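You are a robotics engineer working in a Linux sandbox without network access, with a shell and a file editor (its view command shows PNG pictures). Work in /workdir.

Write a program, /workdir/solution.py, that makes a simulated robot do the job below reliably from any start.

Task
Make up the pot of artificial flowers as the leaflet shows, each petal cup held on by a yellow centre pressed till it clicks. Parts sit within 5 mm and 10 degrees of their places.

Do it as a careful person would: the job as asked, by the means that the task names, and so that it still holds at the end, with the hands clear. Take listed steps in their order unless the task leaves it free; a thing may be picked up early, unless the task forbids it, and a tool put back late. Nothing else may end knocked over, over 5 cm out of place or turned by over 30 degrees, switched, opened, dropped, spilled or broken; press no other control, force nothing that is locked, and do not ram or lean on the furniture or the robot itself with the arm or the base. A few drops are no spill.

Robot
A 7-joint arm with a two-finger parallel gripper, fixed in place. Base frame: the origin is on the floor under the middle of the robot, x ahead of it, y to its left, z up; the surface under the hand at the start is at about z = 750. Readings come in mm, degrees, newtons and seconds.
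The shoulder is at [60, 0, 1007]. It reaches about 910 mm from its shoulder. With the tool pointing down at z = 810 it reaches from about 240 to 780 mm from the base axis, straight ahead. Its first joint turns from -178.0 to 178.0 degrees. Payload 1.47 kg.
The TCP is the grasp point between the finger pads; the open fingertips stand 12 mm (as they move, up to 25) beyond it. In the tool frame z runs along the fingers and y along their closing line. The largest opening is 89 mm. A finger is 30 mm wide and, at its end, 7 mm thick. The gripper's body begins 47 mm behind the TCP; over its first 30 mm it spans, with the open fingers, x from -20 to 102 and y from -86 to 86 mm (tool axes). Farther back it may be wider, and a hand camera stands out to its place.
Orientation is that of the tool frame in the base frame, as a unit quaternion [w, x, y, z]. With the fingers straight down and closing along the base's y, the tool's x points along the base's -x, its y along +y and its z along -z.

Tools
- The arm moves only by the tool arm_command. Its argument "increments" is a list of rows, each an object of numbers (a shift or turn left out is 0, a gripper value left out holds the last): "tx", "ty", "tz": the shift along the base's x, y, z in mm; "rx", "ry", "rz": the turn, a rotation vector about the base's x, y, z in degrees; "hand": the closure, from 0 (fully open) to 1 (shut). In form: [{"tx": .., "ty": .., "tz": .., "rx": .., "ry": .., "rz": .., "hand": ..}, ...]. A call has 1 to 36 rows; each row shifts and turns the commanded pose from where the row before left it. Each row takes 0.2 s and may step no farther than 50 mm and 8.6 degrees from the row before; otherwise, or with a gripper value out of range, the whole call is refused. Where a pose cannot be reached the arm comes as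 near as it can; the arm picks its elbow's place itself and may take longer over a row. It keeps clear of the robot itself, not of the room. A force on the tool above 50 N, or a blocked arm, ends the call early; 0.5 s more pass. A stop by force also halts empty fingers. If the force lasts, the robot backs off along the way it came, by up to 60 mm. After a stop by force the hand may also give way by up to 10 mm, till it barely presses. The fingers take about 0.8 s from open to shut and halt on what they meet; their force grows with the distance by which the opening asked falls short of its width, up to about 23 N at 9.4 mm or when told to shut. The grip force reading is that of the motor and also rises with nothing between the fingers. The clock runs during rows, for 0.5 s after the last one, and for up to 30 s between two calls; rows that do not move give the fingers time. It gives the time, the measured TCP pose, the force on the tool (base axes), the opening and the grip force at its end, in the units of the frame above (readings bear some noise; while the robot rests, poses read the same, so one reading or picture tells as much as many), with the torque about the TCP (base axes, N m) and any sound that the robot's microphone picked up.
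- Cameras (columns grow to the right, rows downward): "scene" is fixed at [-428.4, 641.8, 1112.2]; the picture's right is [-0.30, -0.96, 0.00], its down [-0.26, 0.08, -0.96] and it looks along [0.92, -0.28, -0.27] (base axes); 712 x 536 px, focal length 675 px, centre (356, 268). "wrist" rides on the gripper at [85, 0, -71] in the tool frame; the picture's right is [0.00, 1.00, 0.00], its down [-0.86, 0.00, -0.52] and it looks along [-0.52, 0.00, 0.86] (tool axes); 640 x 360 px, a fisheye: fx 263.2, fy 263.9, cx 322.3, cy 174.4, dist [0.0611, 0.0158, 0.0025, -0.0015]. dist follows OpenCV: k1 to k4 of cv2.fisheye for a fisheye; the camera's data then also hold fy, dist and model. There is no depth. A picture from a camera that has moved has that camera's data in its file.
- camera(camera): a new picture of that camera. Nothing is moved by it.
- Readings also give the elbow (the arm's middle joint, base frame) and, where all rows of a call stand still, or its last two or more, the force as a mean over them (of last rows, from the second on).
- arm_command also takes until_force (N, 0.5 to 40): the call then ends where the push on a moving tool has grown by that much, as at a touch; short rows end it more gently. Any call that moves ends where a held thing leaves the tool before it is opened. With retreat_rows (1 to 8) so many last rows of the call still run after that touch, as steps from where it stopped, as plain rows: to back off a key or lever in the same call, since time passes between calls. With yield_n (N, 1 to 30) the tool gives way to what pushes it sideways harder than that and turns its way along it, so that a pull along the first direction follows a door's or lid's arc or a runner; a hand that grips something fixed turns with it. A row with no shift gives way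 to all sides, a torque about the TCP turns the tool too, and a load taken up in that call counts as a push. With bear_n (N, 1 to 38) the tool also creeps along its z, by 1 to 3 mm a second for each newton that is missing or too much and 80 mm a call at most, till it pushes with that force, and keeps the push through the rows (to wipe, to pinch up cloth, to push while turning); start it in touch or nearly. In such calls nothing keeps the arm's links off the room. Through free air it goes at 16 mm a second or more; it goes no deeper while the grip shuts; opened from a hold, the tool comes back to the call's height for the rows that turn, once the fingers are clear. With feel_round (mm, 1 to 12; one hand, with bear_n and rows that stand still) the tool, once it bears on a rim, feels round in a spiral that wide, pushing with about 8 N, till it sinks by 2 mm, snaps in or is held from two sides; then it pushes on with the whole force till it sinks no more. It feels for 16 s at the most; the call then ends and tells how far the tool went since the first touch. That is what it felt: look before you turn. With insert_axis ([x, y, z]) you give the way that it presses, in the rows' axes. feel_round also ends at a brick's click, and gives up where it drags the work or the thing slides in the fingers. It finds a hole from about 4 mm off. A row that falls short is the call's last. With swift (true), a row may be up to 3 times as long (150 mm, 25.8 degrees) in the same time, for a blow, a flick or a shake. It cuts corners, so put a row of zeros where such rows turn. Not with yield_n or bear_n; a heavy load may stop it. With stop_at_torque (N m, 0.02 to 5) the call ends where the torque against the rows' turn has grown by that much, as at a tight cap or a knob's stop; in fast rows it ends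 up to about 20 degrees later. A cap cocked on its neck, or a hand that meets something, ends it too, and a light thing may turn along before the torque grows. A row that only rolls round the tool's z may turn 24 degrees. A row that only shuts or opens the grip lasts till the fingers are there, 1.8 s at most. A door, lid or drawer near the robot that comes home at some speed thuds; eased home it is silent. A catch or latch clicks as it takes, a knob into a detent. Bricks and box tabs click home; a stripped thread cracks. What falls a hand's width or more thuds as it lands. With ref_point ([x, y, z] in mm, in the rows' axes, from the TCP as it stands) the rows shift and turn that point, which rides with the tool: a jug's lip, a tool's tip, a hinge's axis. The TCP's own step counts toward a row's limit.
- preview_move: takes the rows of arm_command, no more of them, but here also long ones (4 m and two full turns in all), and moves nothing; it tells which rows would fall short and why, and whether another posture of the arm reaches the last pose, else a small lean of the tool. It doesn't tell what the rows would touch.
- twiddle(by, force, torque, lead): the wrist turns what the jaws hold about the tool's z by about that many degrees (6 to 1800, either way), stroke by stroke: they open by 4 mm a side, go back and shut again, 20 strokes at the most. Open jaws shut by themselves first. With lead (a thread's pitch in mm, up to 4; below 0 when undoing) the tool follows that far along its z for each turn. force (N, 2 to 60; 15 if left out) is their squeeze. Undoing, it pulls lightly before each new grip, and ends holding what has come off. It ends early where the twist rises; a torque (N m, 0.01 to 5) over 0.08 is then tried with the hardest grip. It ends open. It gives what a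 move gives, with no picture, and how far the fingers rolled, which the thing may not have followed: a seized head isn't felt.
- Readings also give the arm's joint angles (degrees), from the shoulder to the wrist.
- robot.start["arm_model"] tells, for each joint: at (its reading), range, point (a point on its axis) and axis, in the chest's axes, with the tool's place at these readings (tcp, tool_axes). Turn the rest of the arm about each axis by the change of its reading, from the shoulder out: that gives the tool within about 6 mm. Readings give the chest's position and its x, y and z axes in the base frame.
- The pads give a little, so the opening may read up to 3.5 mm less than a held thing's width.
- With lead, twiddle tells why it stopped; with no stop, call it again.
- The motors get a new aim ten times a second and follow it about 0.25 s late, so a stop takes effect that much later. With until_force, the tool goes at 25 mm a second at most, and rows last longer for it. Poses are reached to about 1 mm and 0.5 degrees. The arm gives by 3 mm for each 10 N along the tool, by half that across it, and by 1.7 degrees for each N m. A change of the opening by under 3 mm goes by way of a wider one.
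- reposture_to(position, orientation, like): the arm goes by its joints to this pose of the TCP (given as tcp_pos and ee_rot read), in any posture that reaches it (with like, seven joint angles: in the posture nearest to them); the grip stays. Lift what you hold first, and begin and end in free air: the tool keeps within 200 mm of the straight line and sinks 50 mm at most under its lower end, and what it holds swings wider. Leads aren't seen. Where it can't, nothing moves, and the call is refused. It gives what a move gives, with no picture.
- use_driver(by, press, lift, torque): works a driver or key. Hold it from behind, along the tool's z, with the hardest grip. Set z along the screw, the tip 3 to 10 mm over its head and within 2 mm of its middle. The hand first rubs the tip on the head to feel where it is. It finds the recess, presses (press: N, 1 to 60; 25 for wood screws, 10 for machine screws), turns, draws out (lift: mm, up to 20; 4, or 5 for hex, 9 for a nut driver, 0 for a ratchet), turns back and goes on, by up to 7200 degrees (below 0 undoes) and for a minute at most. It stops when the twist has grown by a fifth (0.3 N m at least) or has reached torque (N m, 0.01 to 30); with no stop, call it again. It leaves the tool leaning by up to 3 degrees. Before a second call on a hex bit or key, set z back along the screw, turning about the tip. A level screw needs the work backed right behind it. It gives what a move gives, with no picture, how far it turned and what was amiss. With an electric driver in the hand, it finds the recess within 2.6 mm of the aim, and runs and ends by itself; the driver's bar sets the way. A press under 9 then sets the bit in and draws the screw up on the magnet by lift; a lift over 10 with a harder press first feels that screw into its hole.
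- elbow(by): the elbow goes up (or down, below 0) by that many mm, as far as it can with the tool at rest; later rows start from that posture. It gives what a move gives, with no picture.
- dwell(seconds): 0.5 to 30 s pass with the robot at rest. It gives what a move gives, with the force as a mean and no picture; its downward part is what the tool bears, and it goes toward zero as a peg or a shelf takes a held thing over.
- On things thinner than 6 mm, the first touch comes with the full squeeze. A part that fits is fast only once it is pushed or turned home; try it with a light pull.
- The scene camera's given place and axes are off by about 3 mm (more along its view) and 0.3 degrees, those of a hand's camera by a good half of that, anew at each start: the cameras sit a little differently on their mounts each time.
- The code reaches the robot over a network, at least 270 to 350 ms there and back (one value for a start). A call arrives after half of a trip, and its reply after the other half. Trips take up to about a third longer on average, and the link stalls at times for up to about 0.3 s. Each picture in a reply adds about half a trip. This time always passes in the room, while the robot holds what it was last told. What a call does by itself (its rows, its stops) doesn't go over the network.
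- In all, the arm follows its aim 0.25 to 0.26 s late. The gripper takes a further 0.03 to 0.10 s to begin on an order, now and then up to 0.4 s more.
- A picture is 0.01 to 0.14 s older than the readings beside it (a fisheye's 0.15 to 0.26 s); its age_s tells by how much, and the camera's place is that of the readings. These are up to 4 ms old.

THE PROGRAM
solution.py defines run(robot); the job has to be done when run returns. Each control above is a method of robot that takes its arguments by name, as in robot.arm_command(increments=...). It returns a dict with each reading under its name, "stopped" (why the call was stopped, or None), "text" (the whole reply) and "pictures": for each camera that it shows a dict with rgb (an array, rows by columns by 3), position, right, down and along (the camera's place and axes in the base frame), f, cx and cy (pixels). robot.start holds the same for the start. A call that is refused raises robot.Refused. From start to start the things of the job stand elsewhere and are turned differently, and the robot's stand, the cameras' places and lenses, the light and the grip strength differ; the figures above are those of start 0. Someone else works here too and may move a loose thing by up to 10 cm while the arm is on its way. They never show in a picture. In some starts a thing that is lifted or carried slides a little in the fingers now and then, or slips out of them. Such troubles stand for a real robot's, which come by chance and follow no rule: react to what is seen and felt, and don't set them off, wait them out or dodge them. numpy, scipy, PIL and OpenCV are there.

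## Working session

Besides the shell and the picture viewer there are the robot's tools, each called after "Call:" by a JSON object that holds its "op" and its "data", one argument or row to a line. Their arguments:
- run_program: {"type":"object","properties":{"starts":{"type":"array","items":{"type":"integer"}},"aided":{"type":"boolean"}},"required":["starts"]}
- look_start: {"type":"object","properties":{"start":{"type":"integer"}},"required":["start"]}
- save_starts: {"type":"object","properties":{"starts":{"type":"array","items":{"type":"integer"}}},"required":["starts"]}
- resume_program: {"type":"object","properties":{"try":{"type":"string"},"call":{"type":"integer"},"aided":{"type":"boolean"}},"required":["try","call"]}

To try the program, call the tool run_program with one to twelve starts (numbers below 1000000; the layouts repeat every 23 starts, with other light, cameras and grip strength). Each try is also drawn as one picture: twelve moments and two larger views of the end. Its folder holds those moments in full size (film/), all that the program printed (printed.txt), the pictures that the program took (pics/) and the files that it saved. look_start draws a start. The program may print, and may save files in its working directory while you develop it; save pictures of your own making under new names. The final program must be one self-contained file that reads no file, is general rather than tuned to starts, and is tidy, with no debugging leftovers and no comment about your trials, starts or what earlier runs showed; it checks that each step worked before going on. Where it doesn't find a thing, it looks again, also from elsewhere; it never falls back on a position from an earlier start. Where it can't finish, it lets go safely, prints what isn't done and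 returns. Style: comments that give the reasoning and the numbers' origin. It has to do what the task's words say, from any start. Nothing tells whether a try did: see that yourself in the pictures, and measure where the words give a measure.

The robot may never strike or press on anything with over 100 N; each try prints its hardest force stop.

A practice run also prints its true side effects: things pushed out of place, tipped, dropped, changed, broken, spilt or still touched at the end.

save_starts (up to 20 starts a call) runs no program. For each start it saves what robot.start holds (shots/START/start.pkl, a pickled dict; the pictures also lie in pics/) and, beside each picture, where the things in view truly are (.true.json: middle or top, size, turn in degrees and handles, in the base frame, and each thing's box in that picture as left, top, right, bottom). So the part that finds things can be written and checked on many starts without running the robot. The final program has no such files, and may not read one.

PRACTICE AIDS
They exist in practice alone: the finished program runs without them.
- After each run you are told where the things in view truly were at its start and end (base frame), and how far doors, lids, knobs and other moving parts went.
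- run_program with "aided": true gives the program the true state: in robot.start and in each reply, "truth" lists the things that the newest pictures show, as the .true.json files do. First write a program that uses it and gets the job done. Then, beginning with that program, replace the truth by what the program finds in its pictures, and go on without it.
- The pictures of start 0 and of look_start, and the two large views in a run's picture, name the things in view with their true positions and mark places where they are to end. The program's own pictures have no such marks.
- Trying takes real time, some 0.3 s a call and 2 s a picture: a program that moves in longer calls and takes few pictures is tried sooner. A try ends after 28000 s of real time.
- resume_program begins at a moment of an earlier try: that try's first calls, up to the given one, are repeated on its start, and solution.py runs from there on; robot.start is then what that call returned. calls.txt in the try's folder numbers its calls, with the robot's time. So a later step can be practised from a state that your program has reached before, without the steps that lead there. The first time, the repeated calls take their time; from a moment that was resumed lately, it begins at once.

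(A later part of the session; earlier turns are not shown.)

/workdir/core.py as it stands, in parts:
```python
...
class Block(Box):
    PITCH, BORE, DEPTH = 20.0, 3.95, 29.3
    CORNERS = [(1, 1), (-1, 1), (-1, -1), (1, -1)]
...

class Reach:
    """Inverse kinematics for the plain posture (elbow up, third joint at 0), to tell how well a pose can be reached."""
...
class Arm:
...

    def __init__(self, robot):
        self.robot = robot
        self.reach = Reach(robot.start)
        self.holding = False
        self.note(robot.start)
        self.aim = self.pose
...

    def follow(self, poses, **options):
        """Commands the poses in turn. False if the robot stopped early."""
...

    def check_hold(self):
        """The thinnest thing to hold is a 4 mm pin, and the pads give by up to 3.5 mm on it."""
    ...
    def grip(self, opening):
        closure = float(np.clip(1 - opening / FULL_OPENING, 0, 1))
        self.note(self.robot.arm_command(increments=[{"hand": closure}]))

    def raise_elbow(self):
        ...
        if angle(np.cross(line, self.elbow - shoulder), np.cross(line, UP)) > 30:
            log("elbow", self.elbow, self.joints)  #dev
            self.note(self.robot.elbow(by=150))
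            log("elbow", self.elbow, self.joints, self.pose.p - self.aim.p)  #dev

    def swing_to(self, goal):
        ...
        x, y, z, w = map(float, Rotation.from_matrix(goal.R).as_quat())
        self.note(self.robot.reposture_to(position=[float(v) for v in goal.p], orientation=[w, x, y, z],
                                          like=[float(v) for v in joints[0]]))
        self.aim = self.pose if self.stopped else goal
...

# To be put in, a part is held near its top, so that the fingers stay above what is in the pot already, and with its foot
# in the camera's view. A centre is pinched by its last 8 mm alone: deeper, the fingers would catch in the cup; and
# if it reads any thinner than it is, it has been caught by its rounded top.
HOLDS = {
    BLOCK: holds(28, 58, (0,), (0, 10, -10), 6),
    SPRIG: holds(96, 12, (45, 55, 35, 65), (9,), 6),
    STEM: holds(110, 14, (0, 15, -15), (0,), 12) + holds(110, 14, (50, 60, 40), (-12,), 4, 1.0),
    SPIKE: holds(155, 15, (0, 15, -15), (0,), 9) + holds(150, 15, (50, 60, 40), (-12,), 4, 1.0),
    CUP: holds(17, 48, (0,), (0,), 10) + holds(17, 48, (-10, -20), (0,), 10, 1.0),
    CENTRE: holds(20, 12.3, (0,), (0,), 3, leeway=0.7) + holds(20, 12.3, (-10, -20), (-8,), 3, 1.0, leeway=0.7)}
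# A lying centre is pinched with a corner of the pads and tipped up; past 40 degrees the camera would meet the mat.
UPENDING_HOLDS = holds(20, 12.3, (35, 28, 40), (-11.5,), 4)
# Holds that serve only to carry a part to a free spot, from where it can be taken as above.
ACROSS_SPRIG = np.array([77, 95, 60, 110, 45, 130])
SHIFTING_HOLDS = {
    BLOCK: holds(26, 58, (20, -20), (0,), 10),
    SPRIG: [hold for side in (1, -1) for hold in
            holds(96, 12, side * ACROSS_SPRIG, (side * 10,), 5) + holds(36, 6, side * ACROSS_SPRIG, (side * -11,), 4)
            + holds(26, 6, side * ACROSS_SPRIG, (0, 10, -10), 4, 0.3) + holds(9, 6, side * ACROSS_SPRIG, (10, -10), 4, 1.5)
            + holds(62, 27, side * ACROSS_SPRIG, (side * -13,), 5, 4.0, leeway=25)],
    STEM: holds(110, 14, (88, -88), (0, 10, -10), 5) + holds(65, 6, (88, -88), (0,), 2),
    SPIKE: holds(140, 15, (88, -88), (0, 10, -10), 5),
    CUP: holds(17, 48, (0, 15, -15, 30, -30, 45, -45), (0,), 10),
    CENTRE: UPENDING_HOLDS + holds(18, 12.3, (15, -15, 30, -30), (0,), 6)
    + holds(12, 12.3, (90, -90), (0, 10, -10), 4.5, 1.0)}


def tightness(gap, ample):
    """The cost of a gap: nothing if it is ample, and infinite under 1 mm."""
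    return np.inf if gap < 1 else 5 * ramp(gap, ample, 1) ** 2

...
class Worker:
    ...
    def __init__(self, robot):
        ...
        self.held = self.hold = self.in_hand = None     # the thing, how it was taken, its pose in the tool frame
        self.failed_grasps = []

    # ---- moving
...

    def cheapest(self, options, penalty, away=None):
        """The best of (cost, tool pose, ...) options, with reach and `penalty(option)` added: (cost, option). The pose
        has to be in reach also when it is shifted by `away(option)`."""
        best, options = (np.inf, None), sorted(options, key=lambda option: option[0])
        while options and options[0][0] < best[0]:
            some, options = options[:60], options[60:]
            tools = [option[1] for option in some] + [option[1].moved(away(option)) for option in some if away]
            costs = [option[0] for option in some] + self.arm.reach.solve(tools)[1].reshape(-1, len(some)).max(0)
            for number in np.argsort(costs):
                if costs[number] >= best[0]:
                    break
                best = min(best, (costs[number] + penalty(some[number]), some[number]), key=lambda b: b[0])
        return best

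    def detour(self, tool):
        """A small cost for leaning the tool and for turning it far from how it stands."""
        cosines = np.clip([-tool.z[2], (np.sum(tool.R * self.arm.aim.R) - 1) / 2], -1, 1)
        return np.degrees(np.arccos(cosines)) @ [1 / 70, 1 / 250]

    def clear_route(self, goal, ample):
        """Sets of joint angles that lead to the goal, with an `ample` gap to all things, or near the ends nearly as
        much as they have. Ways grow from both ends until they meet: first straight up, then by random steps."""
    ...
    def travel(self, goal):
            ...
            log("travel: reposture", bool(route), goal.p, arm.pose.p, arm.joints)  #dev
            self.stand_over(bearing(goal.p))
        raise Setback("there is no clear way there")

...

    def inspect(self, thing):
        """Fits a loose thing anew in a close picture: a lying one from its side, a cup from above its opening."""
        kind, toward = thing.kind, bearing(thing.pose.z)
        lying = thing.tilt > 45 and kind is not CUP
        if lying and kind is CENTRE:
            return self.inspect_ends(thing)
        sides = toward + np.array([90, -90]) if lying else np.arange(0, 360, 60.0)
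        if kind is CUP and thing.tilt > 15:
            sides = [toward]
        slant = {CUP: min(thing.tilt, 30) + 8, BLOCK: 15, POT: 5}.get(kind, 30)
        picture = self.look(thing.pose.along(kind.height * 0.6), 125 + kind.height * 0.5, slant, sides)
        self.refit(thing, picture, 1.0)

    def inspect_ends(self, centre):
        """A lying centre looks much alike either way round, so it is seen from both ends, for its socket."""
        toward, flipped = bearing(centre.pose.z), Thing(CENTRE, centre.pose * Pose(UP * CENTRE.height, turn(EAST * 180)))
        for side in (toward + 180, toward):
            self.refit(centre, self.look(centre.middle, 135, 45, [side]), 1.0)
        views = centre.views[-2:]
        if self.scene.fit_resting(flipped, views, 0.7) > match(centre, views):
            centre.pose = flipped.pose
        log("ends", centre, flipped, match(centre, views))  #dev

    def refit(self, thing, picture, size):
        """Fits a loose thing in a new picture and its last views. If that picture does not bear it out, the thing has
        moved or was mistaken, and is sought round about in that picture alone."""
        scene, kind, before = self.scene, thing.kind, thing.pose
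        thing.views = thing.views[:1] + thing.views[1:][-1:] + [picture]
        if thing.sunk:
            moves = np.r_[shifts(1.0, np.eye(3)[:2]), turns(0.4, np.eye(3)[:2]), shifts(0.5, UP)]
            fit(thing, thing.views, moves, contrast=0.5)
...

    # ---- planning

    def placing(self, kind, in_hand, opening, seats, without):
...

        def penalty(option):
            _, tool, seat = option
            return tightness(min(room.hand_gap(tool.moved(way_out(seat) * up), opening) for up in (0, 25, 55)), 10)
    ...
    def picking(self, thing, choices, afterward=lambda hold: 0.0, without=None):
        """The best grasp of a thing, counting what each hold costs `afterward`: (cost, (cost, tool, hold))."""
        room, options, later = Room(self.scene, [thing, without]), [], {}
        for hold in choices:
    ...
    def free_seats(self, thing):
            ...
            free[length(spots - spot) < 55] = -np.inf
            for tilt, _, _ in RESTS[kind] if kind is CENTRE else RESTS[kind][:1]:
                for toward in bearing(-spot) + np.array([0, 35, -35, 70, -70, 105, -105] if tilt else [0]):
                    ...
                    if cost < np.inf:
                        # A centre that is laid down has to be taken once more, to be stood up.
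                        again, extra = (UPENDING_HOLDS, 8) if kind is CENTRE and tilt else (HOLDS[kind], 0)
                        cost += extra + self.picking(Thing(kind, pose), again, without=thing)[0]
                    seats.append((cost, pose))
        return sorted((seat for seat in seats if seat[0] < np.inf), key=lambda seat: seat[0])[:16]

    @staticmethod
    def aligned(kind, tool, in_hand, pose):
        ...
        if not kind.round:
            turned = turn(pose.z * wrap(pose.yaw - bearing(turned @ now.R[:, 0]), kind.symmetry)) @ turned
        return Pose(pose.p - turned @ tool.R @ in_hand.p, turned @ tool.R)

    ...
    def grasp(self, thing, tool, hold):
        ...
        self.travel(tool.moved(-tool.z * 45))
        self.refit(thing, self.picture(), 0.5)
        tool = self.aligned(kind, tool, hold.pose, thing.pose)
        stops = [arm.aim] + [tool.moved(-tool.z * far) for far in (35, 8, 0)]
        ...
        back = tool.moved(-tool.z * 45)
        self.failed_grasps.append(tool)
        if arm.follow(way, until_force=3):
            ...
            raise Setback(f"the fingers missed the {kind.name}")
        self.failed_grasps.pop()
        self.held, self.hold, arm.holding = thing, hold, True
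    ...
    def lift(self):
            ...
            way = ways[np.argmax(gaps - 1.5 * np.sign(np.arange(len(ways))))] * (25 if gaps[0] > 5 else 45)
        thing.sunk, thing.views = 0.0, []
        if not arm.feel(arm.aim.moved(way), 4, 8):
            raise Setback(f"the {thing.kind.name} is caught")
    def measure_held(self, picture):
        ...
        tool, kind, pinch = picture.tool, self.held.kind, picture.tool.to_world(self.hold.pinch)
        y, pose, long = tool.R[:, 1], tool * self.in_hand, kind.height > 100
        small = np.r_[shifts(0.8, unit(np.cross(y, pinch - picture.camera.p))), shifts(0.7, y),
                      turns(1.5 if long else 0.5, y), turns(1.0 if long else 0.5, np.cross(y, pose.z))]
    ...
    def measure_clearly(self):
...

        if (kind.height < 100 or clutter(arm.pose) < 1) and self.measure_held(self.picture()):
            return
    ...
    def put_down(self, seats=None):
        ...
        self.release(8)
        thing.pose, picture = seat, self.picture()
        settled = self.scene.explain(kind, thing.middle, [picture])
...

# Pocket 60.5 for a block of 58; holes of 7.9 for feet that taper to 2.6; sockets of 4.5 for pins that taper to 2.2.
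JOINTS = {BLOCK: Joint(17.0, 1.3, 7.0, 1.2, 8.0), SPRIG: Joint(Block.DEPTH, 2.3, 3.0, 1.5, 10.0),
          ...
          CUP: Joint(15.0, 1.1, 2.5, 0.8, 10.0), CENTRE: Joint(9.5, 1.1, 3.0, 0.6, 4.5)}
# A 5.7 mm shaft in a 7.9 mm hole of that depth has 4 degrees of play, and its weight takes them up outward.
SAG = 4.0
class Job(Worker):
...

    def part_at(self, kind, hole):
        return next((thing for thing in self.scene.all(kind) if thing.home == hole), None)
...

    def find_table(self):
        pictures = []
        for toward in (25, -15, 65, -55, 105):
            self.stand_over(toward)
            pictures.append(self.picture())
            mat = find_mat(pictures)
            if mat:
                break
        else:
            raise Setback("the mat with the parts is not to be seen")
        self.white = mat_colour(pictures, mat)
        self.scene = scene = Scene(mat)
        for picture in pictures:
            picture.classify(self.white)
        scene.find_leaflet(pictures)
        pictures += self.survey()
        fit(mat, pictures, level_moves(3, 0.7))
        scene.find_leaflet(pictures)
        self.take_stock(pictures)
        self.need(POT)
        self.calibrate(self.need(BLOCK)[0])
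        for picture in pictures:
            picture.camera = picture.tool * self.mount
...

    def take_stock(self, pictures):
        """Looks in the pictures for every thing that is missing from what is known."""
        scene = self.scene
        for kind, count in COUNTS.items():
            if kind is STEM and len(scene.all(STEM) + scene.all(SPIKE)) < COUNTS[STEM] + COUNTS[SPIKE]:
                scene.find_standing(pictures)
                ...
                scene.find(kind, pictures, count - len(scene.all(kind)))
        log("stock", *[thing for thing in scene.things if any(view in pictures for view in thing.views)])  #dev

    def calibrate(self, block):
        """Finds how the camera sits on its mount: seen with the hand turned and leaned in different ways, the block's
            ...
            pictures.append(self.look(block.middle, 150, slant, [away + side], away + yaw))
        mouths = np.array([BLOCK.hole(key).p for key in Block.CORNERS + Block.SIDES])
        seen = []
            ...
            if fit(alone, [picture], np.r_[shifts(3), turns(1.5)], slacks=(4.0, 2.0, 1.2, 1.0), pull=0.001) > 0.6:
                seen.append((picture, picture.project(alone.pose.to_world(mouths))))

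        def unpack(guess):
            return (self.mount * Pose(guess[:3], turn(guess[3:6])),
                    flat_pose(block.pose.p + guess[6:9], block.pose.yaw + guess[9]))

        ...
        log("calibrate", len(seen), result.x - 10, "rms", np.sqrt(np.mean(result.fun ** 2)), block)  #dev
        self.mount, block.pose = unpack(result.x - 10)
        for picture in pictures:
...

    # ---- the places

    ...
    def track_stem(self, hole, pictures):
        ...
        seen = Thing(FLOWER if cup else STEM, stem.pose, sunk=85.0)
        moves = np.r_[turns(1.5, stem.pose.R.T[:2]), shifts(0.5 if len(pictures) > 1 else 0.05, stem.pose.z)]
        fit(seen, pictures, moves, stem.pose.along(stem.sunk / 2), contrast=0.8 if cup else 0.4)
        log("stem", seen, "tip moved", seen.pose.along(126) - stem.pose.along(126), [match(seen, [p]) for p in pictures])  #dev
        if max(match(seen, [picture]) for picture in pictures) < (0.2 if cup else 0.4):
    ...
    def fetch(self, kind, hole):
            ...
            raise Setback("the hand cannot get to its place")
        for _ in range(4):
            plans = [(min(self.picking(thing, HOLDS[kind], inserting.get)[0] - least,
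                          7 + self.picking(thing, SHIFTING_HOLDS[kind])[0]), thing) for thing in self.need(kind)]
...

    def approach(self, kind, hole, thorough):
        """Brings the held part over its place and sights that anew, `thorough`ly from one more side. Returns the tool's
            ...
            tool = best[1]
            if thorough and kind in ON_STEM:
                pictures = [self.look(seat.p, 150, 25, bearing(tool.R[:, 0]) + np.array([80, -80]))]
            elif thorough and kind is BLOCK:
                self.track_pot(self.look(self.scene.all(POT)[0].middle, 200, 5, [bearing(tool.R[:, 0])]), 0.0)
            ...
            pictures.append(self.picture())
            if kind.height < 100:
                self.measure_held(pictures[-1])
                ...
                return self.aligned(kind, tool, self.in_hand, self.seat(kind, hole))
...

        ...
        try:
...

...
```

```bash
cd /workdir && cat > e3.py <<'EOF'
from ed import *
# ---- arm
sub('f_arm.py','''class Reach:''','''class Missing(Setback):
    """A thing is nowhere to be seen, so that another try is of no use."""


class Reach:''')
between('f_arm.py','    def follow(self','    def check_hold','''    def call(self, control, **arguments):
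        try:
            self.note(getattr(self.robot, control)(**arguments))
        except self.robot.Refused as why:
            raise Setback(f"the robot refused a move ({why})")

    def follow(self, poses, **options):
        """Commands the poses in turn. False if the robot stopped early."""
        for first in range(0, len(poses), 36):
            start, some = self.aim, poses[first:first + 36]
            changes = [np.r_[b.p - a.p, turn_vector(b.R @ a.R.T)] for a, b in zip([start] + some, some)]
            rows = [dict(zip(("tx", "ty", "tz", "rx", "ry", "rz"), map(float, change))) for change in changes]
            self.call("arm_command", increments=rows, **options)
            self.aim = some[-1]
            if self.stopped:
                # After a touch the commanded pose stays on its line, where the tool has got to.
                way = unit(self.aim.p - start.p)
                touched = "until_force" in options
                self.aim = Pose(start.p + way * (way @ (self.pose.p - start.p)), self.aim.R) if touched else self.pose
            self.check_hold()
            if self.stopped:
                return False
        return True

''')
sub('f_arm.py','''self.note(self.robot.arm_command(increments=[{"hand": closure}]))''','''self.call("arm_command", increments=[{"hand": closure}])''')
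sub('f_arm.py','''            log("elbow", self.elbow, self.joints)  #dev
            self.note(self.robot.elbow(by=150))
            log("elbow", self.elbow, self.joints, self.pose.p - self.aim.p)  #dev
''','''            self.call("elbow", by=150)
''')
sub('f_arm.py','''        self.note(self.robot.reposture_to(position=[float(v) for v in goal.p], orientation=[w, x, y, z],
                                          like=[float(v) for v in joints[0]]))''','''        self.call("reposture_to", position=goal.p.tolist(), orientation=[w, x, y, z], like=joints[0].tolist())''')

# ---- holds
between('g_worker.py','# To be put in, a part','def tightness','''# To be put in, a part is held near its top, so that the fingers stay above what is in the pot already, and with its foot
# in the camera's view. A centre is pinched with a corner of the pads: their whole width would wedge in the cup's rim
# as they open. If it reads any thinner than it is, it has been caught by its rounded top.
HOLDS = {
    BLOCK: holds(28, 58, (0,), (0, 10, -10), 6),
    SPRIG: holds(96, 12, (45, 55, 35, 65), (9,), 6),
    STEM: holds(110, 14, (0, 15, -15), (0,), 12) + holds(110, 14, (50, 60, 40), (-12,), 4, 1.0),
    SPIKE: holds(155, 15, (0, 15, -15), (0,), 9) + holds(150, 15, (50, 60, 40), (-12,), 4, 1.0),
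    CUP: holds(17, 48, (0,), (0,), 10) + holds(17, 48, (-10, -20), (0,), 10, 1.0),
    CENTRE: holds(20, 12.3, (-15, -22), (-8,), 3.5, leeway=0.7) + holds(20, 12.3, (15, 22), (8,), 3.5, 1.5, leeway=0.7)}
# What lies on its side is taken at a slant and tipped up; past 40 degrees toward it, the camera would meet the mat.
UPENDING_HOLDS = {CENTRE: holds(20, 12.3, (35, 28, 40), (-11.5,), 4), BLOCK: holds(24, 58, (-55, 35, -63, 28), (0,), 6)}
# Holds that serve only to carry a part to a free spot, from where it can be taken as above.
ACROSS_SPRIG = np.array([77, 95, 60, 110, 45, 130])
SHIFTING_HOLDS = {
    BLOCK: UPENDING_HOLDS[BLOCK] + holds(26, 58, (20, -20), (0,), 10) + holds(10, 58, (125, -145), (0,), 6)
    + holds(17, 58, (90, -90, 70, -70, 110, -110), (0,), 0) + holds(6, 58, (180,), (0,), 6),
    SPRIG: [hold for side in (1, -1) for hold in
            holds(96, 12, side * ACROSS_SPRIG, (side * 10,), 5) + holds(36, 6, side * ACROSS_SPRIG, (side * -11,), 4)
            + holds(26, 6, side * ACROSS_SPRIG, (0, 10, -10), 4, 0.3)
            + holds(9, 6, side * ACROSS_SPRIG, (10, -10), 4, 1.5)],
    STEM: holds(110, 14, (88, -88), (0, 10, -10), 5) + holds(65, 6, (88, -88), (0,), 2)
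    + holds(25, 6, (88, -88), (0,), 2, 1.0),
    SPIKE: holds(140, 15, (88, -88), (0, 10, -10), 5) + holds(95, 6, (88, -88), (0,), 2, 1.0),
    CUP: holds(17, 48, (0, 15, -15, 30, -30, 45, -45), (0,), 10),
    CENTRE: UPENDING_HOLDS[CENTRE] + holds(18, 12.3, (0, 15, -15, 30, -30), (0,), 6)
    + holds(12, 12.3, (90, -90), (0, 10, -10), 4.5, 1.0)}


''')
sub('g_worker.py','''        self.failed_grasps = []
''','''        self.failures = []                              # tool poses at which a move or a grasp went wrong
''')
between('g_worker.py','    def cheapest(self','    def detour','''    def cheapest(self, options, penalty, away=None):
        """The best of (cost, tool pose, ...) options, with reach, earlier failures and `penalty(option)` added:
        (cost, option). The pose has to be in reach also when it is shifted by `away(option)`."""
        best, options = (np.inf, None), sorted(options, key=lambda option: option[0])
        while options and options[0][0] < best[0]:
            some, options = options[:60], options[60:]
            tools = [option[1] for option in some] + [option[1].moved(away(option)) for option in some if away]
            strains = self.arm.reach.solve(tools)[1] + [self.failure_cost(tool) for tool in tools]
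            costs = [option[0] for option in some] + strains.reshape(-1, len(some)).max(0)
            for number in np.argsort(costs):
                if costs[number] >= best[0]:
                    break
                best = min(best, (costs[number] + penalty(some[number]), some[number]), key=lambda b: b[0])
        return best

    def failure_cost(self, tool):
        """What went wrong once may be chance, so it is not ruled out; but other ways are tried first."""
        return 2.5 * sum(length(tool.p - old.p) < 25 and np.sum(tool.R * old.R) > 1 + 2 * cos(25)
                         for old in self.failures)

''')
sub('g_worker.py','''            self.stand_over(bearing(goal.p))
        raise''','''            self.failures.append(goal)
            self.stand_over(bearing(goal.p))
        raise''')
between('g_worker.py','    def inspect(self','    # ---- planning','''    def inspect(self, thing):
        """Fits a loose thing anew in close pictures from two sides, since older ones may show it where it no longer is.
        A long part that lies is seen from its flanks, a short one from its ends, a leaning cup from over its opening.
        Where it turns out to rest otherwise than was thought, the pictures are taken again."""
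        scene, kind = self.scene, thing.kind
        for _ in range(3):
            before = Thing(kind, thing.pose)
            slant, toward, sides = {CUP: 12, BLOCK: 20}.get(kind, 30), bearing(thing.middle), ([0, 180], [90, 270])
            if 15 < thing.tilt < 135:
                toward = bearing(thing.pose.z)
                slant, sides = (30, ([90], [-90])) if kind.long else (35, ([30], [-30])) if kind is CUP \\
                    else (45, ([180], [0]))
            thing.views = [self.look(thing.pose.along(kind.height * 0.6), 125 + kind.height * 0.5, slant,
                                     toward + np.array(side)) for side in sides]
            scene.fit_resting(thing, thing.views)
            if not thing.sunk and (thing.score < 0.8 or not kind.long and thing.tilt > 45):
                other = scene.explain(kind, thing.middle, thing.views)
                if other and other.score > thing.score + 0.03 and scene.borne_out(other, thing.views, thing):
                    thing.pose, thing.score = other.pose, other.score
            log("inspect", thing, "moved", thing.middle - before.middle, "scores", [match(thing, [p]) for p in thing.views])  #dev
            self.confirm(thing, thing.views)
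            if abs(thing.pose.z @ before.pose.z) > cos(25) and length(thing.middle - before.middle) < 20:
                return

    @staticmethod
    def confirm(thing, pictures):
        if match(thing, pictures) < 0.85 * LEAST_SCORE[thing.kind]:
            raise Lost(thing, f"the {thing.kind.name} is not where it was taken to be")

''')
between('g_worker.py','        room, options, later = Room(self.scene, [thing, without])','        def penalty(option):\n            _, tool, hold','''        room, later = Room(self.scene, [thing, without]), {}
        options = [(hold.cost + self.detour(tool) + abs(tool.R[2, 1]) * 3, tool, hold)
                   for hold in choices for tool in tools_round(thing.kind, thing.pose, hold.pose, 10.0)]

''')
sub('g_worker.py','''RESTS[kind] if kind is CENTRE else RESTS[kind][:1]:''','''RESTS[kind][:2 if kind in UPENDING_HOLDS else 1]:''')
sub('g_worker.py','''                        # A centre that is laid down has to be taken once more, to be stood up.
                        again, extra = (UPENDING_HOLDS, 8) if kind is CENTRE and tilt else (HOLDS[kind], 0)
''','''                        # What is laid on its side has to be taken once more, to be stood up.
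                        again, extra = (UPENDING_HOLDS[kind], 8) if tilt == 90 else (HOLDS[kind], 0)
''')
sub('g_worker.py','''        return sorted((seat for seat in seats if seat[0] < np.inf), key=lambda seat: seat[0])[:16]
''','''        seats = sorted((seat for seat in seats if seat[0] < np.inf), key=lambda seat: seat[0])
        return seats[:16] + [seat for seat in seats[16:] if seat[1].z[2] < 0.01][:8]
''')
sub('g_worker.py','''            turned = turn(pose.z * wrap(pose.yaw - bearing(turned @ now.R[:, 0]), kind.symmetry)) @ turned
''','''            turned = turn(-pose.z * wrap(bearing(turned @ now.R[:, 0] @ pose.R), kind.symmetry)) @ turned
''')
between('g_worker.py','        self.refit(thing, self.picture(), 0.5)','        tool = self.aligned(kind, tool, hold.pose','''        picture = self.picture()
        self.scene.fit_resting(thing, thing.views + [picture], 0.5)
        log("pregrasp", thing, "scores", [match(thing, [p]) for p in thing.views + [picture]])  #dev
        self.confirm(thing, [picture])
''')
sub('g_worker.py','self.failed_grasps.append(tool)','self.failures.append(tool)')
sub('g_worker.py','self.failed_grasps.pop()','self.failures.pop()')
sub('g_worker.py','''        thing.sunk, thing.views = 0.0, []
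''','''        thing.sunk = 0.0
''')
sub('g_worker.py','''        y, pose, long = tool.R[:, 1], tool * self.in_hand, kind.height > 100
''','''        y, pose, long = tool.R[:, 1], tool * self.in_hand, kind.long
''')
sub('g_worker.py','if (kind.height < 100 or clutter','if (not kind.long or clutter')
between('g_worker.py','        thing.pose, picture = seat, self.picture()',None,'''        thing.pose = seat
        self.inspect(thing)

    def nudge(self, thing):
        """Pushes a part that no grasp gets at by some 30 mm with the shut fingertips, to where one does. A long part is
        pushed near one end, and swings round the other."""
        arm, kind, pose = self.arm, thing.kind, thing.pose
        room, others, pushes = Room(self.scene), Room(self.scene, [thing]), []
        for way in heading(bearing(pose.z) + (np.array([90, -90]) if kind.long else np.arange(0, 360, 45))):
            for at, pivot in ((0.25, 0.8), (0.85, 0.0)) if kind.long else ((0.5, None),):
                at, after = pose.along(kind.height * at), pose.moved(way * 30)
                if kind.long:
                    pivot = pose.along(kind.height * pivot)
                    turned = swing((at - pivot) * [1, 1, 0], (at + way * 30 - pivot) * [1, 1, 0])
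                    after = Pose(pivot + turned @ (pose.p - pivot), turned @ pose.R)
                if others.part_gap(kind, after) > min(others.part_gap(kind, pose), 0) - 3:
                    cost = self.picking(Thing(kind, after), SHIFTING_HOLDS[kind] + HOLDS[kind], without=thing)[0]
                    pushes.append((min(cost, 15), at, way))
        options, leans = [], [0 * UP] + [heading(toward) * lean for lean in (20, 40) for toward in range(0, 360, 45)]
        for cost, at, way in pushes:
            for axes in [tool_axes(lean, bearing(way) + yaw) for lean in leans for yaw in (90, -90, 0, 180)]:
                for off in range(12, 62, 6):
                    tips = np.r_[(at - way * off)[:2], self.scene.ground(at) + 3 + 17 * length(axes[:2, 2])]
                    tool = Pose(tips - axes[:, 2] * tip_reach(0), axes)
                    options.append((cost + off / 8 + self.detour(tool), tool, way))

        def penalty(option):
            _, tool, way = option
            gap = room.hand_gap(tool, 0)
            for where, shift in [(room, -tool.z * back) for back in (15, 30, 50)] + [(others, way * 18), (others, way * 36)]:
                gap = min(gap, where.hand_gap(tool.moved(shift), 0)) if gap >= 1 else gap
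            return tightness(gap, 5)
        _, best = self.cheapest(options, penalty, lambda option: -option[1].z * 50)
        if best is None:
            raise Setback(f"the {kind.name} cannot be grasped where it is")
        _, tool, way = best
        log("nudge", _, [push[0] for push in pushes], best[0], tool.p, way, angle(tool.z, -UP))  #dev
        arm.grip(0)
        self.travel(tool.moved(-tool.z * 45))
        self.failures.append(tool)
        if arm.feel(tool, 4, 3):
            arm.feel(tool.moved(way * 36), 2, 2)
            thing.pose = pose.moved(way * (way @ (arm.pose.p - tool.p)) / 2)
            arm.straight(arm.aim.moved(-way * 4))
        arm.straight(arm.aim.moved(-tool.z * 45))
        self.inspect(thing)
''')

# ---- job
between('h_job.py','# Pocket 60.5','# A 5.7 mm','''# Pocket 60.5 for a block of 58; holes of 7.9 for feet that taper to 2.6; sockets of 4.5 for pins that taper to 2.2. The
# depths are those at which the parts come to a stop.
JOINTS = {BLOCK: Joint(17.0, 1.3, 7.0, 1.2, 8.0), SPRIG: Joint(31.0, 2.3, 3.0, 1.5, 10.0),
          STEM: Joint(28.5, 2.3, 3.0, 1.5, 12.0), SPIKE: Joint(26.5, 2.3, 3.0, 1.5, 12.0),
          CUP: Joint(14.0, 1.1, 2.5, 0.8, 10.0), CENTRE: Joint(9.5, 1.1, 3.0, 0.6, 6.0)}
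''')
sub('c_parts.py','PITCH, BORE, DEPTH = 20.0, 3.95, 29.3','PITCH, BORE = 20.0, 3.95')
between('h_job.py','    def find_table(self)','    def take_stock','''    def find_table(self):
        """Finds the mat, the leaflet behind it and the things on it."""
        pictures = []
        for toward in (25, -15, 65, -55, 105):
            self.stand_over(toward)
            pictures.append(self.picture())
            mat = find_mat(pictures)
            if mat:
                break
        else:
            raise Missing("the mat with the parts is not to be seen")
        self.white = mat_colour(pictures, mat)
        self.scene = scene = Scene(mat)
        for picture in pictures:
            picture.classify(self.white)
        scene.find_leaflet(pictures)
        self.overview = pictures = pictures + self.survey()
        fit(mat, pictures, level_moves(3, 0.7))
        scene.find_leaflet(pictures)
        self.take_stock(pictures)

''')
sub('h_job.py','''        log("stock", *[thing for thing in scene.things if any(view in pictures for view in thing.views)])  #dev
''','''        log("stock", *[thing for thing in scene.things if thing not in known])  #dev
''')
sub('h_job.py','''        scene = self.scene
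        for kind, count in COUNTS.items():''','''        scene = self.scene
        known = list(scene.things)  #dev
        for kind, count in COUNTS.items():''')
between('h_job.py','    def calibrate(self','        mouths = ','''    def calibrate(self):
        """Finds how the camera sits on its mount: seen with the hand turned and leaned in different ways, the block's
        holes have to come out at the same places. Then all else is placed anew in the first pictures."""
        scene, block = self.scene, self.need(BLOCK)[0]
        top, away = block.pose.along(BLOCK.height), bearing(block.middle)
        pictures = [self.look(top, distance, slant, [away + side], away + yaw) for distance, slant, side, yaw in
                    ((300, 20, 0, 0), (150, 15, 0, 0), (150, 20, 90, 90), (150, 35, 0, 0), (150, 20, -90, -90),
                     (150, 25, 90, -60))]
''')
between('h_job.py','''                seen.append((picture''','        def unpack','''                seen.append((picture, picture.project(alone.pose.to_world(mouths))))
        if len(seen) < len(pictures) - 1:
            raise Lost(block, "the stem block is not where it was taken to be")

''')
between('h_job.py','''        self.mount, block.pose = unpack(result.x - 10)''','    # ---- the places','''        if np.mean(result.fun ** 2) > 4:
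            raise Lost(block, "the stem block has moved between the pictures")
        self.mount, block.pose = unpack(result.x - 10)
        for picture in self.overview:
            picture.camera = picture.tool * self.mount
        for thing in scene.things:
            if thing is not block:
                scene.fit_resting(thing, nearest(self.overview, thing.middle, 4), 0.7)
        self.take_stock(self.overview)

    def need(self, kind):
        """The loose things of a kind; if none is known, they are looked for anew, from other places each time."""
        for spread, shift in ((70, 0), (30, 70), (-40, -70)):
            if not self.scene.loose(kind):
                self.take_stock(self.survey(spread, shift))
        if not self.scene.loose(kind):
            raise Missing(f"no {kind.name} is to be found")
        return self.scene.loose(kind)

    def search(self, thing):
        """Looks for a thing that has gone, first round where it was and then all over the table; the mat may have slid,
        too. A part that was put into the pot and shows nowhere else is taken to be there after all."""
        scene, kind = self.scene, thing.kind
        known, spot = len(scene.all(kind)), np.r_[thing.middle[:2], MAT_Z]
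        if thing.home is None:
            scene.things.remove(thing)
        pictures = [self.look(spot, 300, 18, [bearing(spot) + side]) for side in (0, 110, -110)]
        others = list(scene.things)
        scene.find(kind, pictures, 1)
        if scene.things == others:
            pictures += self.survey(50)
            mat = Thing(MAT, scene.mat.pose)
            if fit(mat, pictures, level_moves(6, 1.5)) > match(scene.mat, pictures) + 0.15:
                change = mat.pose * scene.mat.pose.inverse()
                for each in scene.things + [scene.mat]:
                    each.pose = change * each.pose
            scene.find_standing(pictures)
            scene.find(kind, pictures, int(scene.things == others))
        log("search", *[thing for thing in scene.things if thing not in others])  #dev
        if len(scene.all(kind)) > known:
            scene.things.remove(thing)
        scene.ghosts.append(Thing(kind, thing.pose))
        self.take_stock(pictures)

''')
between('h_job.py','        for _ in range(4):\n            plans','    def approach','''        thing = None
        for _ in range(6):
            plans = [(min(self.picking(each, HOLDS[kind], inserting.get)[0] - least,
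                          7 + self.picking(each, SHIFTING_HOLDS[kind])[0]), each) for each in self.need(kind)]
            inspected, thing = thing, min(plans, key=lambda plan: plan[0])[1]
            if thing is not inspected:
                self.inspect(thing)
            cost, direct = self.picking(thing, HOLDS[kind], inserting.get)
            log("fetch", thing, "cost", cost, least, [plan[0] for plan in plans])  #dev
            if cost > least + 8:
                spots = self.free_seats(thing)
                shift_cost, shift = self.picking(thing, SHIFTING_HOLDS[kind] + HOLDS[kind], shifting)
                log("shift", shift_cost, len(spots))  #dev
                if min(shift_cost, cost - least) > 22:
                    self.nudge(thing)
                    continue
                if shift_cost + least + 1 < cost:
                    self.grasp(thing, *shift[1:])
                    self.put_down(spots)
                    continue
            self.grasp(thing, *direct[1:])
            return self.measure_clearly()
        raise Setback(f"the {kind.name} cannot be grasped where it is")

''')
between('h_job.py','            if thorough and kind in ON_STEM:','            elif thorough and kind is BLOCK','''            if thorough and kind is CUP:
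                pictures = [self.look(seat.p, 150, 18, [bearing(seat.z) + side]) for side in (130, -130)]
            elif thorough and kind is CENTRE:
                pictures = [self.look(seat.p, 150, 25, bearing(tool.R[:, 0]) + np.array([80, -80]))]
''')
sub('h_job.py','''            if kind.height < 100:
                self.measure_held(pictures[-1])
''','''            if not kind.long:
                self.measure_held(pictures[-1])
                held = self.in_hand.to_world(kind.balls[:, :3])
                pictures = [picture.without([picture.tool.to_world(held)]) for picture in pictures]
''')
sub('h_job.py','''        if "snap" in arm.text if kind is CENTRE else arm.stopped and foot[2] < 4:
            return True
''','''        if "snap" in arm.text if kind is CENTRE else arm.stopped and foot[2] < (6 if kind.long else 4):
            return True
''')
sub('h_job.py','''            if number % 3 == 1 and kind.height > 100:''','''            if number % 3 == 1 and kind.long:''')
sub('h_job.py','''                if kind.height > 100:
                    thing.sunk, pivot''','''                if kind.long:
                    thing.sunk, pivot''')
sub('h_job.py','''        moves = np.r_[turns(1.5, stem.pose.R.T[:2]), shifts(0.5 if len(pictures) > 1 else 0.05, stem.pose.z)]
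        fit(seen, pictures, moves, stem.pose.along(stem.sunk / 2), contrast=0.8 if cup else 0.4)
''','''        moves = np.r_[turns(2.0, stem.pose.R.T[:2]), shifts(0.5 if len(pictures) > 1 else 0.05, stem.pose.z)]
        fit(seen, pictures, moves, stem.pose.along(stem.sunk / 2), (6.0, 3.0, 1.5, 1.0), contrast=0.8 if cup else 0.4)
''')
between('h_job.py','    def recover(self',None,'''    def recover(self, setback):
        """Empties the hand after a setback, and finds again what has gone."""
        arm, lost = self.arm, [setback.thing] if isinstance(setback, Lost) else []
        if self.held and not arm.holding:
            self.held.pose = arm.pose * self.in_hand
            lost, self.held = lost + [self.held], None
        try:
            if self.held:
                self.put_down()
        except Lost as gone:
            lost.append(gone.thing)
        for thing in lost:
            self.search(thing)

    def ready_for(self, kind, hole):
        """Whether a place is empty, and what it rests on is there."""
        under = self.part_at(ON_STEM[kind], hole) if kind in ON_STEM else kind is BLOCK or self.part_at(BLOCK, (0, 0))
        return bool(under) and not self.part_at(kind, hole)

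    def fill(self, kind, hole):
        """Gets a part into a place."""
        log("==", kind.name, hole)  #dev
        if self.ready_for(kind, hole):
            self.fetch(kind, hole)
            self.insert(kind, hole)
            self.check(self.part_at(kind, hole))

    # ---- the whole

    def persist(self, step, *arguments):
        """Does a step, with a few fresh starts after setbacks; the last round only clears up. True if it was done."""
        setback = None
        for left in range(7, -1, -1):
            try:
                self.recover(setback)
                if left:
                    step(*arguments)
                return left > 0
            except Missing as why:
                print(f"Left out: {why}.")
                break
            except Setback as why:
                print(f"Setback: {why}.")
                setback = why
        return False

    def stand_clear(self):
        """Ends with the hand empty and high over the table. What found no free spot is set down where it hangs."""
        if self.arm.holding:
            self.arm.feel(self.arm.aim.moved(UP * (TABLE_Z - self.arm.aim.p[2])), 4, 2)
            self.release(10)
        self.stand_over(bearing(self.arm.pose.p))

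    def make_up(self):
        """Takes the steps in order, and goes round once more for what was left out. Returns the places left empty."""
        places = [(kind, hole) for kind, holes in STEPS for hole in holes]
        if self.persist(self.find_table) and self.persist(self.need, POT) and self.persist(self.calibrate):
            for place in 2 * places:
                if self.ready_for(*place):
                    self.persist(self.fill, *place)
            places = [place for place in places if not self.part_at(*place)]
        try:
            self.stand_clear()
        except Setback as why:
            print(f"The hand could not be raised: {why}.")
        return places


def run(robot):
    empty = Job(robot).make_up()
    for kind, hole in empty:
        print(f"Not done: the {kind.name} " + ("in the pot." if kind is BLOCK else f"at hole {hole} of the block."))
    if not empty:
        print("The pot of flowers is made up.")
''')
sub('h_job.py','''    def part_at(self, kind, hole):''','''    def __init__(self, robot):
        super().__init__(robot)
        self.overview = []              # the first pictures of the table

    def part_at(self, kind, hole):''')
EOF
python e3.py && python build.py && grep -n "height > 100\|height < 100\|\.taken\|refit\|DEPTH" core.py; grep -h "calibrate" runs/023_*/log.txt | cut -c1-170; grep -h "push petal" runs/023_*/log.txt | cut -c1-120 | awk '{print $9}' | tr -d ']' | sort -n | tr '\n' ' '
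```

```text
2060 lines
337:        self.long = height > 100
c34 p13 calibrate 7 [0.81 -1.74 -0.61 -0.15 0.09 -0.22 1.14 -0.23 -0.39 0.14] rms 0.67 <block [139.9 589.7 775.0] t0.0 b-1 s0.92>
c31 p13 calibrate 7 [-0.12 -0.82 0.31 0.03 0.06 -0.06 1.06 0.30 -0.03 0.31] rms 0.88 <block [237.0 390.9 775.0] t0.0 b41 s0.92>
c31 p13 calibrate 7 [-0.83 -0.10 -2.78 0.18 0.20 0.20 1.27 -0.58 -0.32 -0.22] rms 0.59 <block [365.3 -10.6 775.0] t0.0 b1 s0.92>
c32 p13 calibrate 7 [-1.53 -1.56 -0.41 0.05 0.11 -0.34 1.51 1.26 -0.29 0.55] rms 0.82 <block [390.5 -92.4 775.0] t0.0 b43 s0.92>
c37 p13 calibrate 7 [-2.28 -0.78 0.16 -0.12 0.10 -0.03 0.05 2.04 -0.05 0.20] rms 0.62 <block [355.1 14.6 775.0] t0.0 b62 s0.96>
c28 p13 calibrate 7 [-0.42 0.34 0.60 -0.00 -0.01 -0.09 -0.80 0.34 0.21 0.38] rms 0.90 <block [264.3 311.5 775.0] t0.0 b13 s0.90>
c31 p13 calibrate 7 [-0.90 -1.59 -0.00 -0.43 0.32 -0.04 -0.88 -1.02 -0.25 0.15] rms 0.88 <block [336.4 138.8 775.0] t0.0 b46 s0.93>
c33 p13 calibrate 7 [2.48 -0.29 0.95 0.11 -0.05 0.07 2.32 -0.52 0.11 -0.07] rms 0.81 <block [311.6 261.8 775.0] t0.0 b63 s0.84>
-7.9 1.1 1.2 1.3 1.6 1.7 1.7 1.8 1.8 1.9 1.9 1.9 1.9 2.0 2.1 2.1 2.1 2.2 2.2 2.5 2.6 2.7 2.7 2.8 2.9 2.9 3.1 8.9 15.3 15.7 15.8 16.1 
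```

```bash
cd /workdir && cat > e4.py <<'EOF'
from ed import *
sub('h_job.py','CUP: Joint(14.0,','CUP: Joint(15.0,')
sub('h_job.py','''            scene.find_standing(pictures)
            scene.find(kind, pictures, int(scene.things == others))
''','''            if kind in (STEM, SPIKE):
                scene.find_standing(pictures)
            if scene.things == others:
                scene.find(kind, pictures, 1)
''')
sub('h_job.py','''        if len(scene.all(kind)) > known:
            scene.things.remove(thing)
''','''        if thing.home and scene.things != others:
            scene.things.remove(thing)
''')
sub('h_job.py','''        known, spot = len(scene.all(kind)), np.r_[thing.middle[:2], MAT_Z]
        if thing.home is None:
            scene.things.remove(thing)
        pictures''','''        if thing.home is None:
            scene.things.remove(thing)
        spot = np.r_[thing.middle[:2], MAT_Z]
        pictures''')
s=open('t_plan.py').read()
s=s.replace('''    def picture(s): s.robot.t+=.6; return None
    def refit(s,*a): pass
    def inspect_ends(s,c):
        for side in (180,0): s.look(c.middle,135,45,[bearing(c.pose.z)+side])
''','''    def picture(s): s.robot.t+=.6; return NP()
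    def confirm(s,*a): pass
    def calibrate(s): pass
    def nudge(s,t):
        p=t.pose; s.inspect=lambda t:None; super().nudge(t); del s.inspect; OUT.append('NUDGED'); t.pose=Pose(p.p+(t.pose.p-p.p)*2,p.R)
''').replace('OUT=[]\n','''OUT=[]
class NP:
    tool=Pose([0,0,0])
    def without(s,a): return s
Scene.fit_resting=staticmethod(lambda *a,**k:None); Scene.explain=lambda *a:None
''').replace("t=s.held; s.scene.explain=lambda *a: Thing(t.kind,t.pose); super()","t=s.held; super()").replace("    if a[0].startswith('travel')","    if a[0]=='nudge': OUT.append('nudge%s'%(a[1:],))\n    if a[0].startswith('travel')").replace("class Fake:\n","class Fake:\n    class Refused(Exception): pass\n")
open('t_plan.py','w').write(s)
EOF
python e4.py && python build.py && cp v/old/scene*.pkl v/ && (python t_plan.py 9 8 6 > v/f1.txt 2>&1 & python t_plan.py 11 1 17 > v/f2.txt 2>&1; wait; cat v/f1.txt v/f2.txt | cut -c1-620)
```

```text
2062 lines
9 cpu 225 robot 811 |blo 0.1 |spr 0.7 |spr 1.6 |spr inf SHIFT1.8/16 (36, 77, -11) ->t78 1.2 |spr inf SHIFTinf/16 !!e grasped where it is. inf SHIFTinf/16 |spr inf SHIFTinf/16 |spr inf SHIFTinf/16 !!e grasped where it is. inf SHIFTinf/16 |spr inf SHIFTinf/16 |spr inf SHIFTinf/16 !!e grasped where it is. 0.9 |ste 0.7 |ste 0.7 |ste 0.7 |cup 2.0 |cup 0.8 |cup 0.7 |cup 2.1 |cen 2.2 |cen 1.5 |cen 1.7 |cen 1.5 |spi 0.1 |spr inf SHIFT9.6/16 (36, -45, 11) ->t78 5.0 (96, 35, 9)
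8 cpu 42 robot 1007 |blo 0.1 |spr 3.2 (96, 55, 9) |spr 3.6 (96, 45, 9) |spr inf SHIFT1.4/16 (36, 77, -11) ->t78 1.1 |spr inf SHIFT7.0/16 (96, -130, -10) R14/8 ->t78 1.1 |ste 1.0 |ste 0.7 |ste 0.6 |ste 0.9 (110, 15, 0) |cup 0.9 |cup 0.7 |cup 0.8 |cup 2.4 (17, -10, 0) R14/6 |cen 2.1 |cen 1.5 |cen 1.8 |cen inf SHIFT7.6/24 (20, 35, -11.5) ->t0 1.9 (20, 15, 8) |spi 0.1
6 cpu 30 robot 970 |blo 0.2 |spr 1.2 |spr 1.6 |spr 2.6 (96, 55, 9) |spr inf SHIFT1.0/16 (36, -77, 11) ->t78 1.1 |ste 0.9 |ste 0.7 |ste 0.6 |ste 0.6 |cup 3.1 (17, -10, 0) |cup 0.7 |cup 3.0 (17, -10, 0) |cup 3.5 (17, -10, 0) |cen 2.3 |cen 1.5 |cen 1.7 |cen inf SHIFT14.9/24 (12, 90, 10) ->t90 inf SHIFT5.1/24 (20, 28, -11.5) R14/5 R14/6 ->t0 1.5 |spi 0.1
11 cpu 38 robot 891 |blo 0.1 |spr 1.1 |spr 1.1 |spr 3.1 (96, 65, 9) |spr inf SHIFT7.8/16 (9, -60, 10) ->t78 1.4 |ste 0.7 |ste 0.6 |ste 0.7 |ste 0.7 R14/6 |cup 2.8 (17, -10, 0) |cup 1.2 |cup 1.3 |cup 4.1 (17, -10, 0) |cen 1.9 (20, 15, 8) |cen 1.5 |cen 1.5 |cen 1.9 (20, 15, 8) |spi 0.0
1 cpu 28 robot 928 |blo 0.0 |spr 1.5 |spr 3.9 (96, 55, 9) |spr inf SHIFT1.6/16 (36, 77, -11) ->t78 1.1 |spr inf SHIFT3.2/16 (36, -60, 11) ->t78 1.1 |ste 0.8 |ste 0.7 |ste 0.6 |ste 0.7 |cup 0.8 R14/5 |cup 0.7 |cup 0.8 |cup 2.3 (17, -10, 0) |cen 1.5 |cen 1.5 |cen 1.5 |cen 1.5 |spi 0.1
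17 cpu 33 robot 964 |blo 0.3 |spr 2.1 |spr 2.3 (96, 65, 9) |spr 2.5 (96, 55, 9) |spr inf SHIFT3.7/16 (26, 77, 10) ->t78 1.3 |ste 0.7 |ste 0.6 R14/6 |ste 0.6 |ste 0.7 |cup 2.8 (17, -10, 0) |cup 2.9 (17, -10, 0) |cup 0.7 |cup R14/6 0.8 |cen 2.0 |cen 1.9 (20, 15, 8) |cen 1.5 |cen inf SHIFT4.2/24 (20, 28, -11.5) ->t0 1.5 |spi 0.0
```

```bash
cd /workdir && cat > t_dbg.py <<'EOF'
from t_plan import *
r=Fake(); j=J(r); j.scene=sc=scene(9); j.find_table()
S=sc.all(SPRIG)
for s in S: print(s.pose.p.round(),s.pose.along(105).round(),round(s.tilt))
th=min(S,key=lambda s:length(s.pose.along(52)-[306,497,774]))
for s in S:
    if s is not th: sc.things.remove(s)
F=Pose(th.pose.p*[1,1,0]+UP*758,frame(UP,th.pose.z))
print('holders',[F.to_local(h.pose.p)[:2].round().tolist() for h in sc.all(HOLDER)],'stems',[F.to_local(h.pose.p)[:2].round().tolist() for h in sc.all(STEM)])
others=Room(sc,[th]); pose=th.pose; kind=SPRIG
print('gap now',others.part_gap(kind,pose))
for way in heading(bearing(pose.z)+np.array([90,-90])):
  for far in (20,30):
    for at,pivot in ((0.25,0.8),(0.25,1.0),(0.85,0.0)):
        a=pose.along(105*at); pv=pose.along(105*pivot); turned=swing((a-pv)*[1,1,0],(a+way*far-pv)*[1,1,0]); after=Pose(pv+turned@(pose.p-pv),turned@pose.R)
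        print(F.R.T@way.round(1),far,at,pivot,'gap %.1f'%others.part_gap(kind,after),j.picking(Thing(kind,after),SHIFTING_HOLDS[kind]+HOLDS[kind],without=th)[0])
EOF
python t_dbg.py
```

```text
[225. 537. 760.] [325. 542. 793.] 72
[226. 338. 753.] [290. 271. 803.] 61
[271. 461. 762.] [340. 536. 787.] 76
[160. 397. 804.] [ 85. 468. 785.] 101
holders [[7.0, -67.0], [8.0, 23.0], [-94.0, -66.0], [-93.0, 24.0], [90.0, -352.0], [107.0, -17.0], [107.0, -72.0], [107.0, 37.0], [109.0, 93.0]] stems [[106.0, -18.0], [107.0, -70.0], [108.0, 38.0], [105.0, 94.0]]
gap now -0.13747757788185
[0.04363403 0.9889874  0.        ] 20 0.25 0.8 gap -3.2 inf
[0.04363403 0.9889874  0.        ] 20 0.25 1.0 gap -2.5 inf
[0.04363403 0.9889874  0.        ] 20 0.85 0.0 gap -0.2 inf
[0.04363403 0.9889874  0.        ] 30 0.25 0.8 gap -2.9 7.219415425580419
[0.04363403 0.9889874  0.        ] 30 0.25 1.0 gap -2.1 inf
[0.04363403 0.9889874  0.        ] 30 0.85 0.0 gap -1.8 inf
[-0.04363403 -0.9889874   0.        ] 20 0.25 0.8 gap 1.3 2.143108328883075
[-0.04363403 -0.9889874   0.        ] 20 0.25 1.0 gap -1.5 3.255082773166661
[-0.04363403 -0.9889874   0.        ] 20 0.85 0.0 gap -2.4 4.6182389546436475
[-0.04363403 -0.9889874   0.        ] 30 0.25 0.8 gap -1.0 2.9899617307641004
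[-0.04363403 -0.9889874   0.        ] 30 0.25 1.0 gap -1.7 2.7205477029378655
[-0.04363403 -0.9889874   0.        ] 30 0.85 0.0 gap 0.7 2.912094354335487
```

```bash
cd /workdir && cat > e5.py <<'EOF'
from ed import *
between('g_worker.py','    def nudge(self',None,'''    def pushes(self, thing):
        """Level pushes of 30 mm that would bring a part to where it can be grasped: (cost, point, direction). A long
        part swings like a rod on a table, round a point that is the farther off, the nearer its middle it is pushed."""
        kind, pose, room = thing.kind, thing.pose, Room(self.scene, [thing])
        for way in heading(bearing(pose.z) + (np.array([90, -90]) if kind.long else np.arange(0, 360, 45))):
            for off in (-0.35, -0.2, -0.07, 0.07, 0.2, 0.35) if kind.long else (0,):
                point, after = pose.along(kind.height * (0.5 + off)), pose.moved(way * 30)
                if off:
                    pivot = pose.along(kind.height * (0.5 - 0.1 / off))
                    turned = swing((point - pivot) * [1, 1, 0], (point + way * 30 - pivot) * [1, 1, 0])
                    after = Pose(pivot + turned @ (pose.p - pivot), turned @ pose.R)
                if room.part_gap(kind, after) > min(room.part_gap(kind, pose), 0) - 3:
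                    cost = self.picking(Thing(kind, after), SHIFTING_HOLDS[kind] + HOLDS[kind], without=thing)[0]
                    yield min(cost, 15), point, way

    def nudge(self, thing):
        """Pushes a part that no grasp gets at with the shut fingertips, 3 mm over the ground."""
        arm, room, others, options = self.arm, Room(self.scene), Room(self.scene, [thing]), []
        leans = [0 * UP] + [heading(toward) * lean for lean in (20, 40) for toward in range(0, 360, 45)]
        for cost, point, way in self.pushes(thing):
            for axes in [tool_axes(lean, bearing(way) + yaw) for lean in leans for yaw in (90, -90, 0, 180)]:
                for off in range(12, 62, 6):
                    tips = np.r_[(point - way * off)[:2], self.scene.ground(point) + 3 + 17 * length(axes[:2, 2])]
                    tool = Pose(tips - axes[:, 2] * tip_reach(0), axes)
                    options.append((cost + off / 8 + self.detour(tool), tool, way))

        def penalty(option):
            _, tool, way = option
            gap = Room.FAR
            for where, shift in [(room, -tool.z * far) for far in (0, 15, 30, 50)] + [(others, way * 18), (others, way * 36)]:
                gap = min(gap, where.hand_gap(tool.moved(shift), 0)) if gap >= 1 else gap
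            return tightness(gap, 5)
        _, best = self.cheapest(options, penalty, lambda option: -option[1].z * 50)
        if best is None:
            raise Setback(f"the {thing.kind.name} cannot be grasped where it is")
        _, tool, way = best
        log("nudge", best[0], thing.pose.to_local(tool.along(25)), way, angle(tool.z, -UP), room.hand_gap(tool, 0))  #dev
        arm.grip(0)
        self.travel(tool.moved(-tool.z * 45))
        self.failures.append(tool)
        if arm.feel(tool, 4, 3):
            arm.feel(tool.moved(way * 36), 2, 2)
            thing.pose = thing.pose.moved(way * (way @ (arm.pose.p - tool.p)) / 2)
            arm.straight(arm.aim.moved(-way * 4))
        arm.straight(arm.aim.moved(-tool.z * 45))
        self.inspect(thing)
''')
EOF
python e5.py && python build.py && python t_plan.py 9 | cut -c1-700
```

```text
2065 lines
9 cpu 84 robot 994 |blo 0.1 |spr 0.7 |spr 1.6 |spr inf SHIFT1.8/16 (36, 77, -11) ->t78 1.2 |spr inf SHIFTinf/16 nudge(np.float64(5.552493755177927), array([-33.61664498,  15.72089359,  57.65706862]), array([ 0.73758674, -0.6752524 , -0.        ]), np.float64(20.00000000031483), np.float64(4.9287232406386075)) NUDGED inf SHIFT4.7/16 (26, 77, 10) ->t78 1.2 |ste 1.0 |ste 0.6 |ste 0.6 |ste 0.7 |cup 2.0 |cup 0.9 |cup 0.7 |cup 2.1 |cen 2.3 |cen 1.5 |cen 1.8 |cen 1.5 |spi 0.0
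```

```bash
cd /workdir && python build.py && grep -c "def pushes\|def nudge\|def persist" core.py && cat > t_dbg.py <<'EOF'
from rl import *
D=load('023_start3')
ps=[P(d) for d in D[17:27]]
w=ps[0]; sc=scene(3)
sc.things=[t for t in T(D[18]) if t.kind is not BLOCK]
print([ (t['centre'],t.get('tilt')) for t in (D[18]['truth'] or []) if t['name']=='stem block'])
for pics in (ps[:2],ps):
    print([p.round() for p in sc.signs(BLOCK,pics)[:5]])
    n=len(sc.things); sc.find(BLOCK,pics,1)
    for b in sc.things[n:]:
        print(b.middle.round(1),round(b.tilt),round(bearing(b.pose.z)),round(b.score,2)); B=b
    del sc.things[n:]
sheet([draw(p,[B],3,(B.middle,60)) for p in nearest(ps,B.middle,4)],4)
EOF
python t_dbg.py
```

```text
2065 lines
3
[]
[array([455.,  -7., 792.])]
[462.2  -2.9 786.7] 90 -161 0.62
[array([460.,  -5., 792.])]
[462.4  -2.9 786.8] 90 -158 0.73
```

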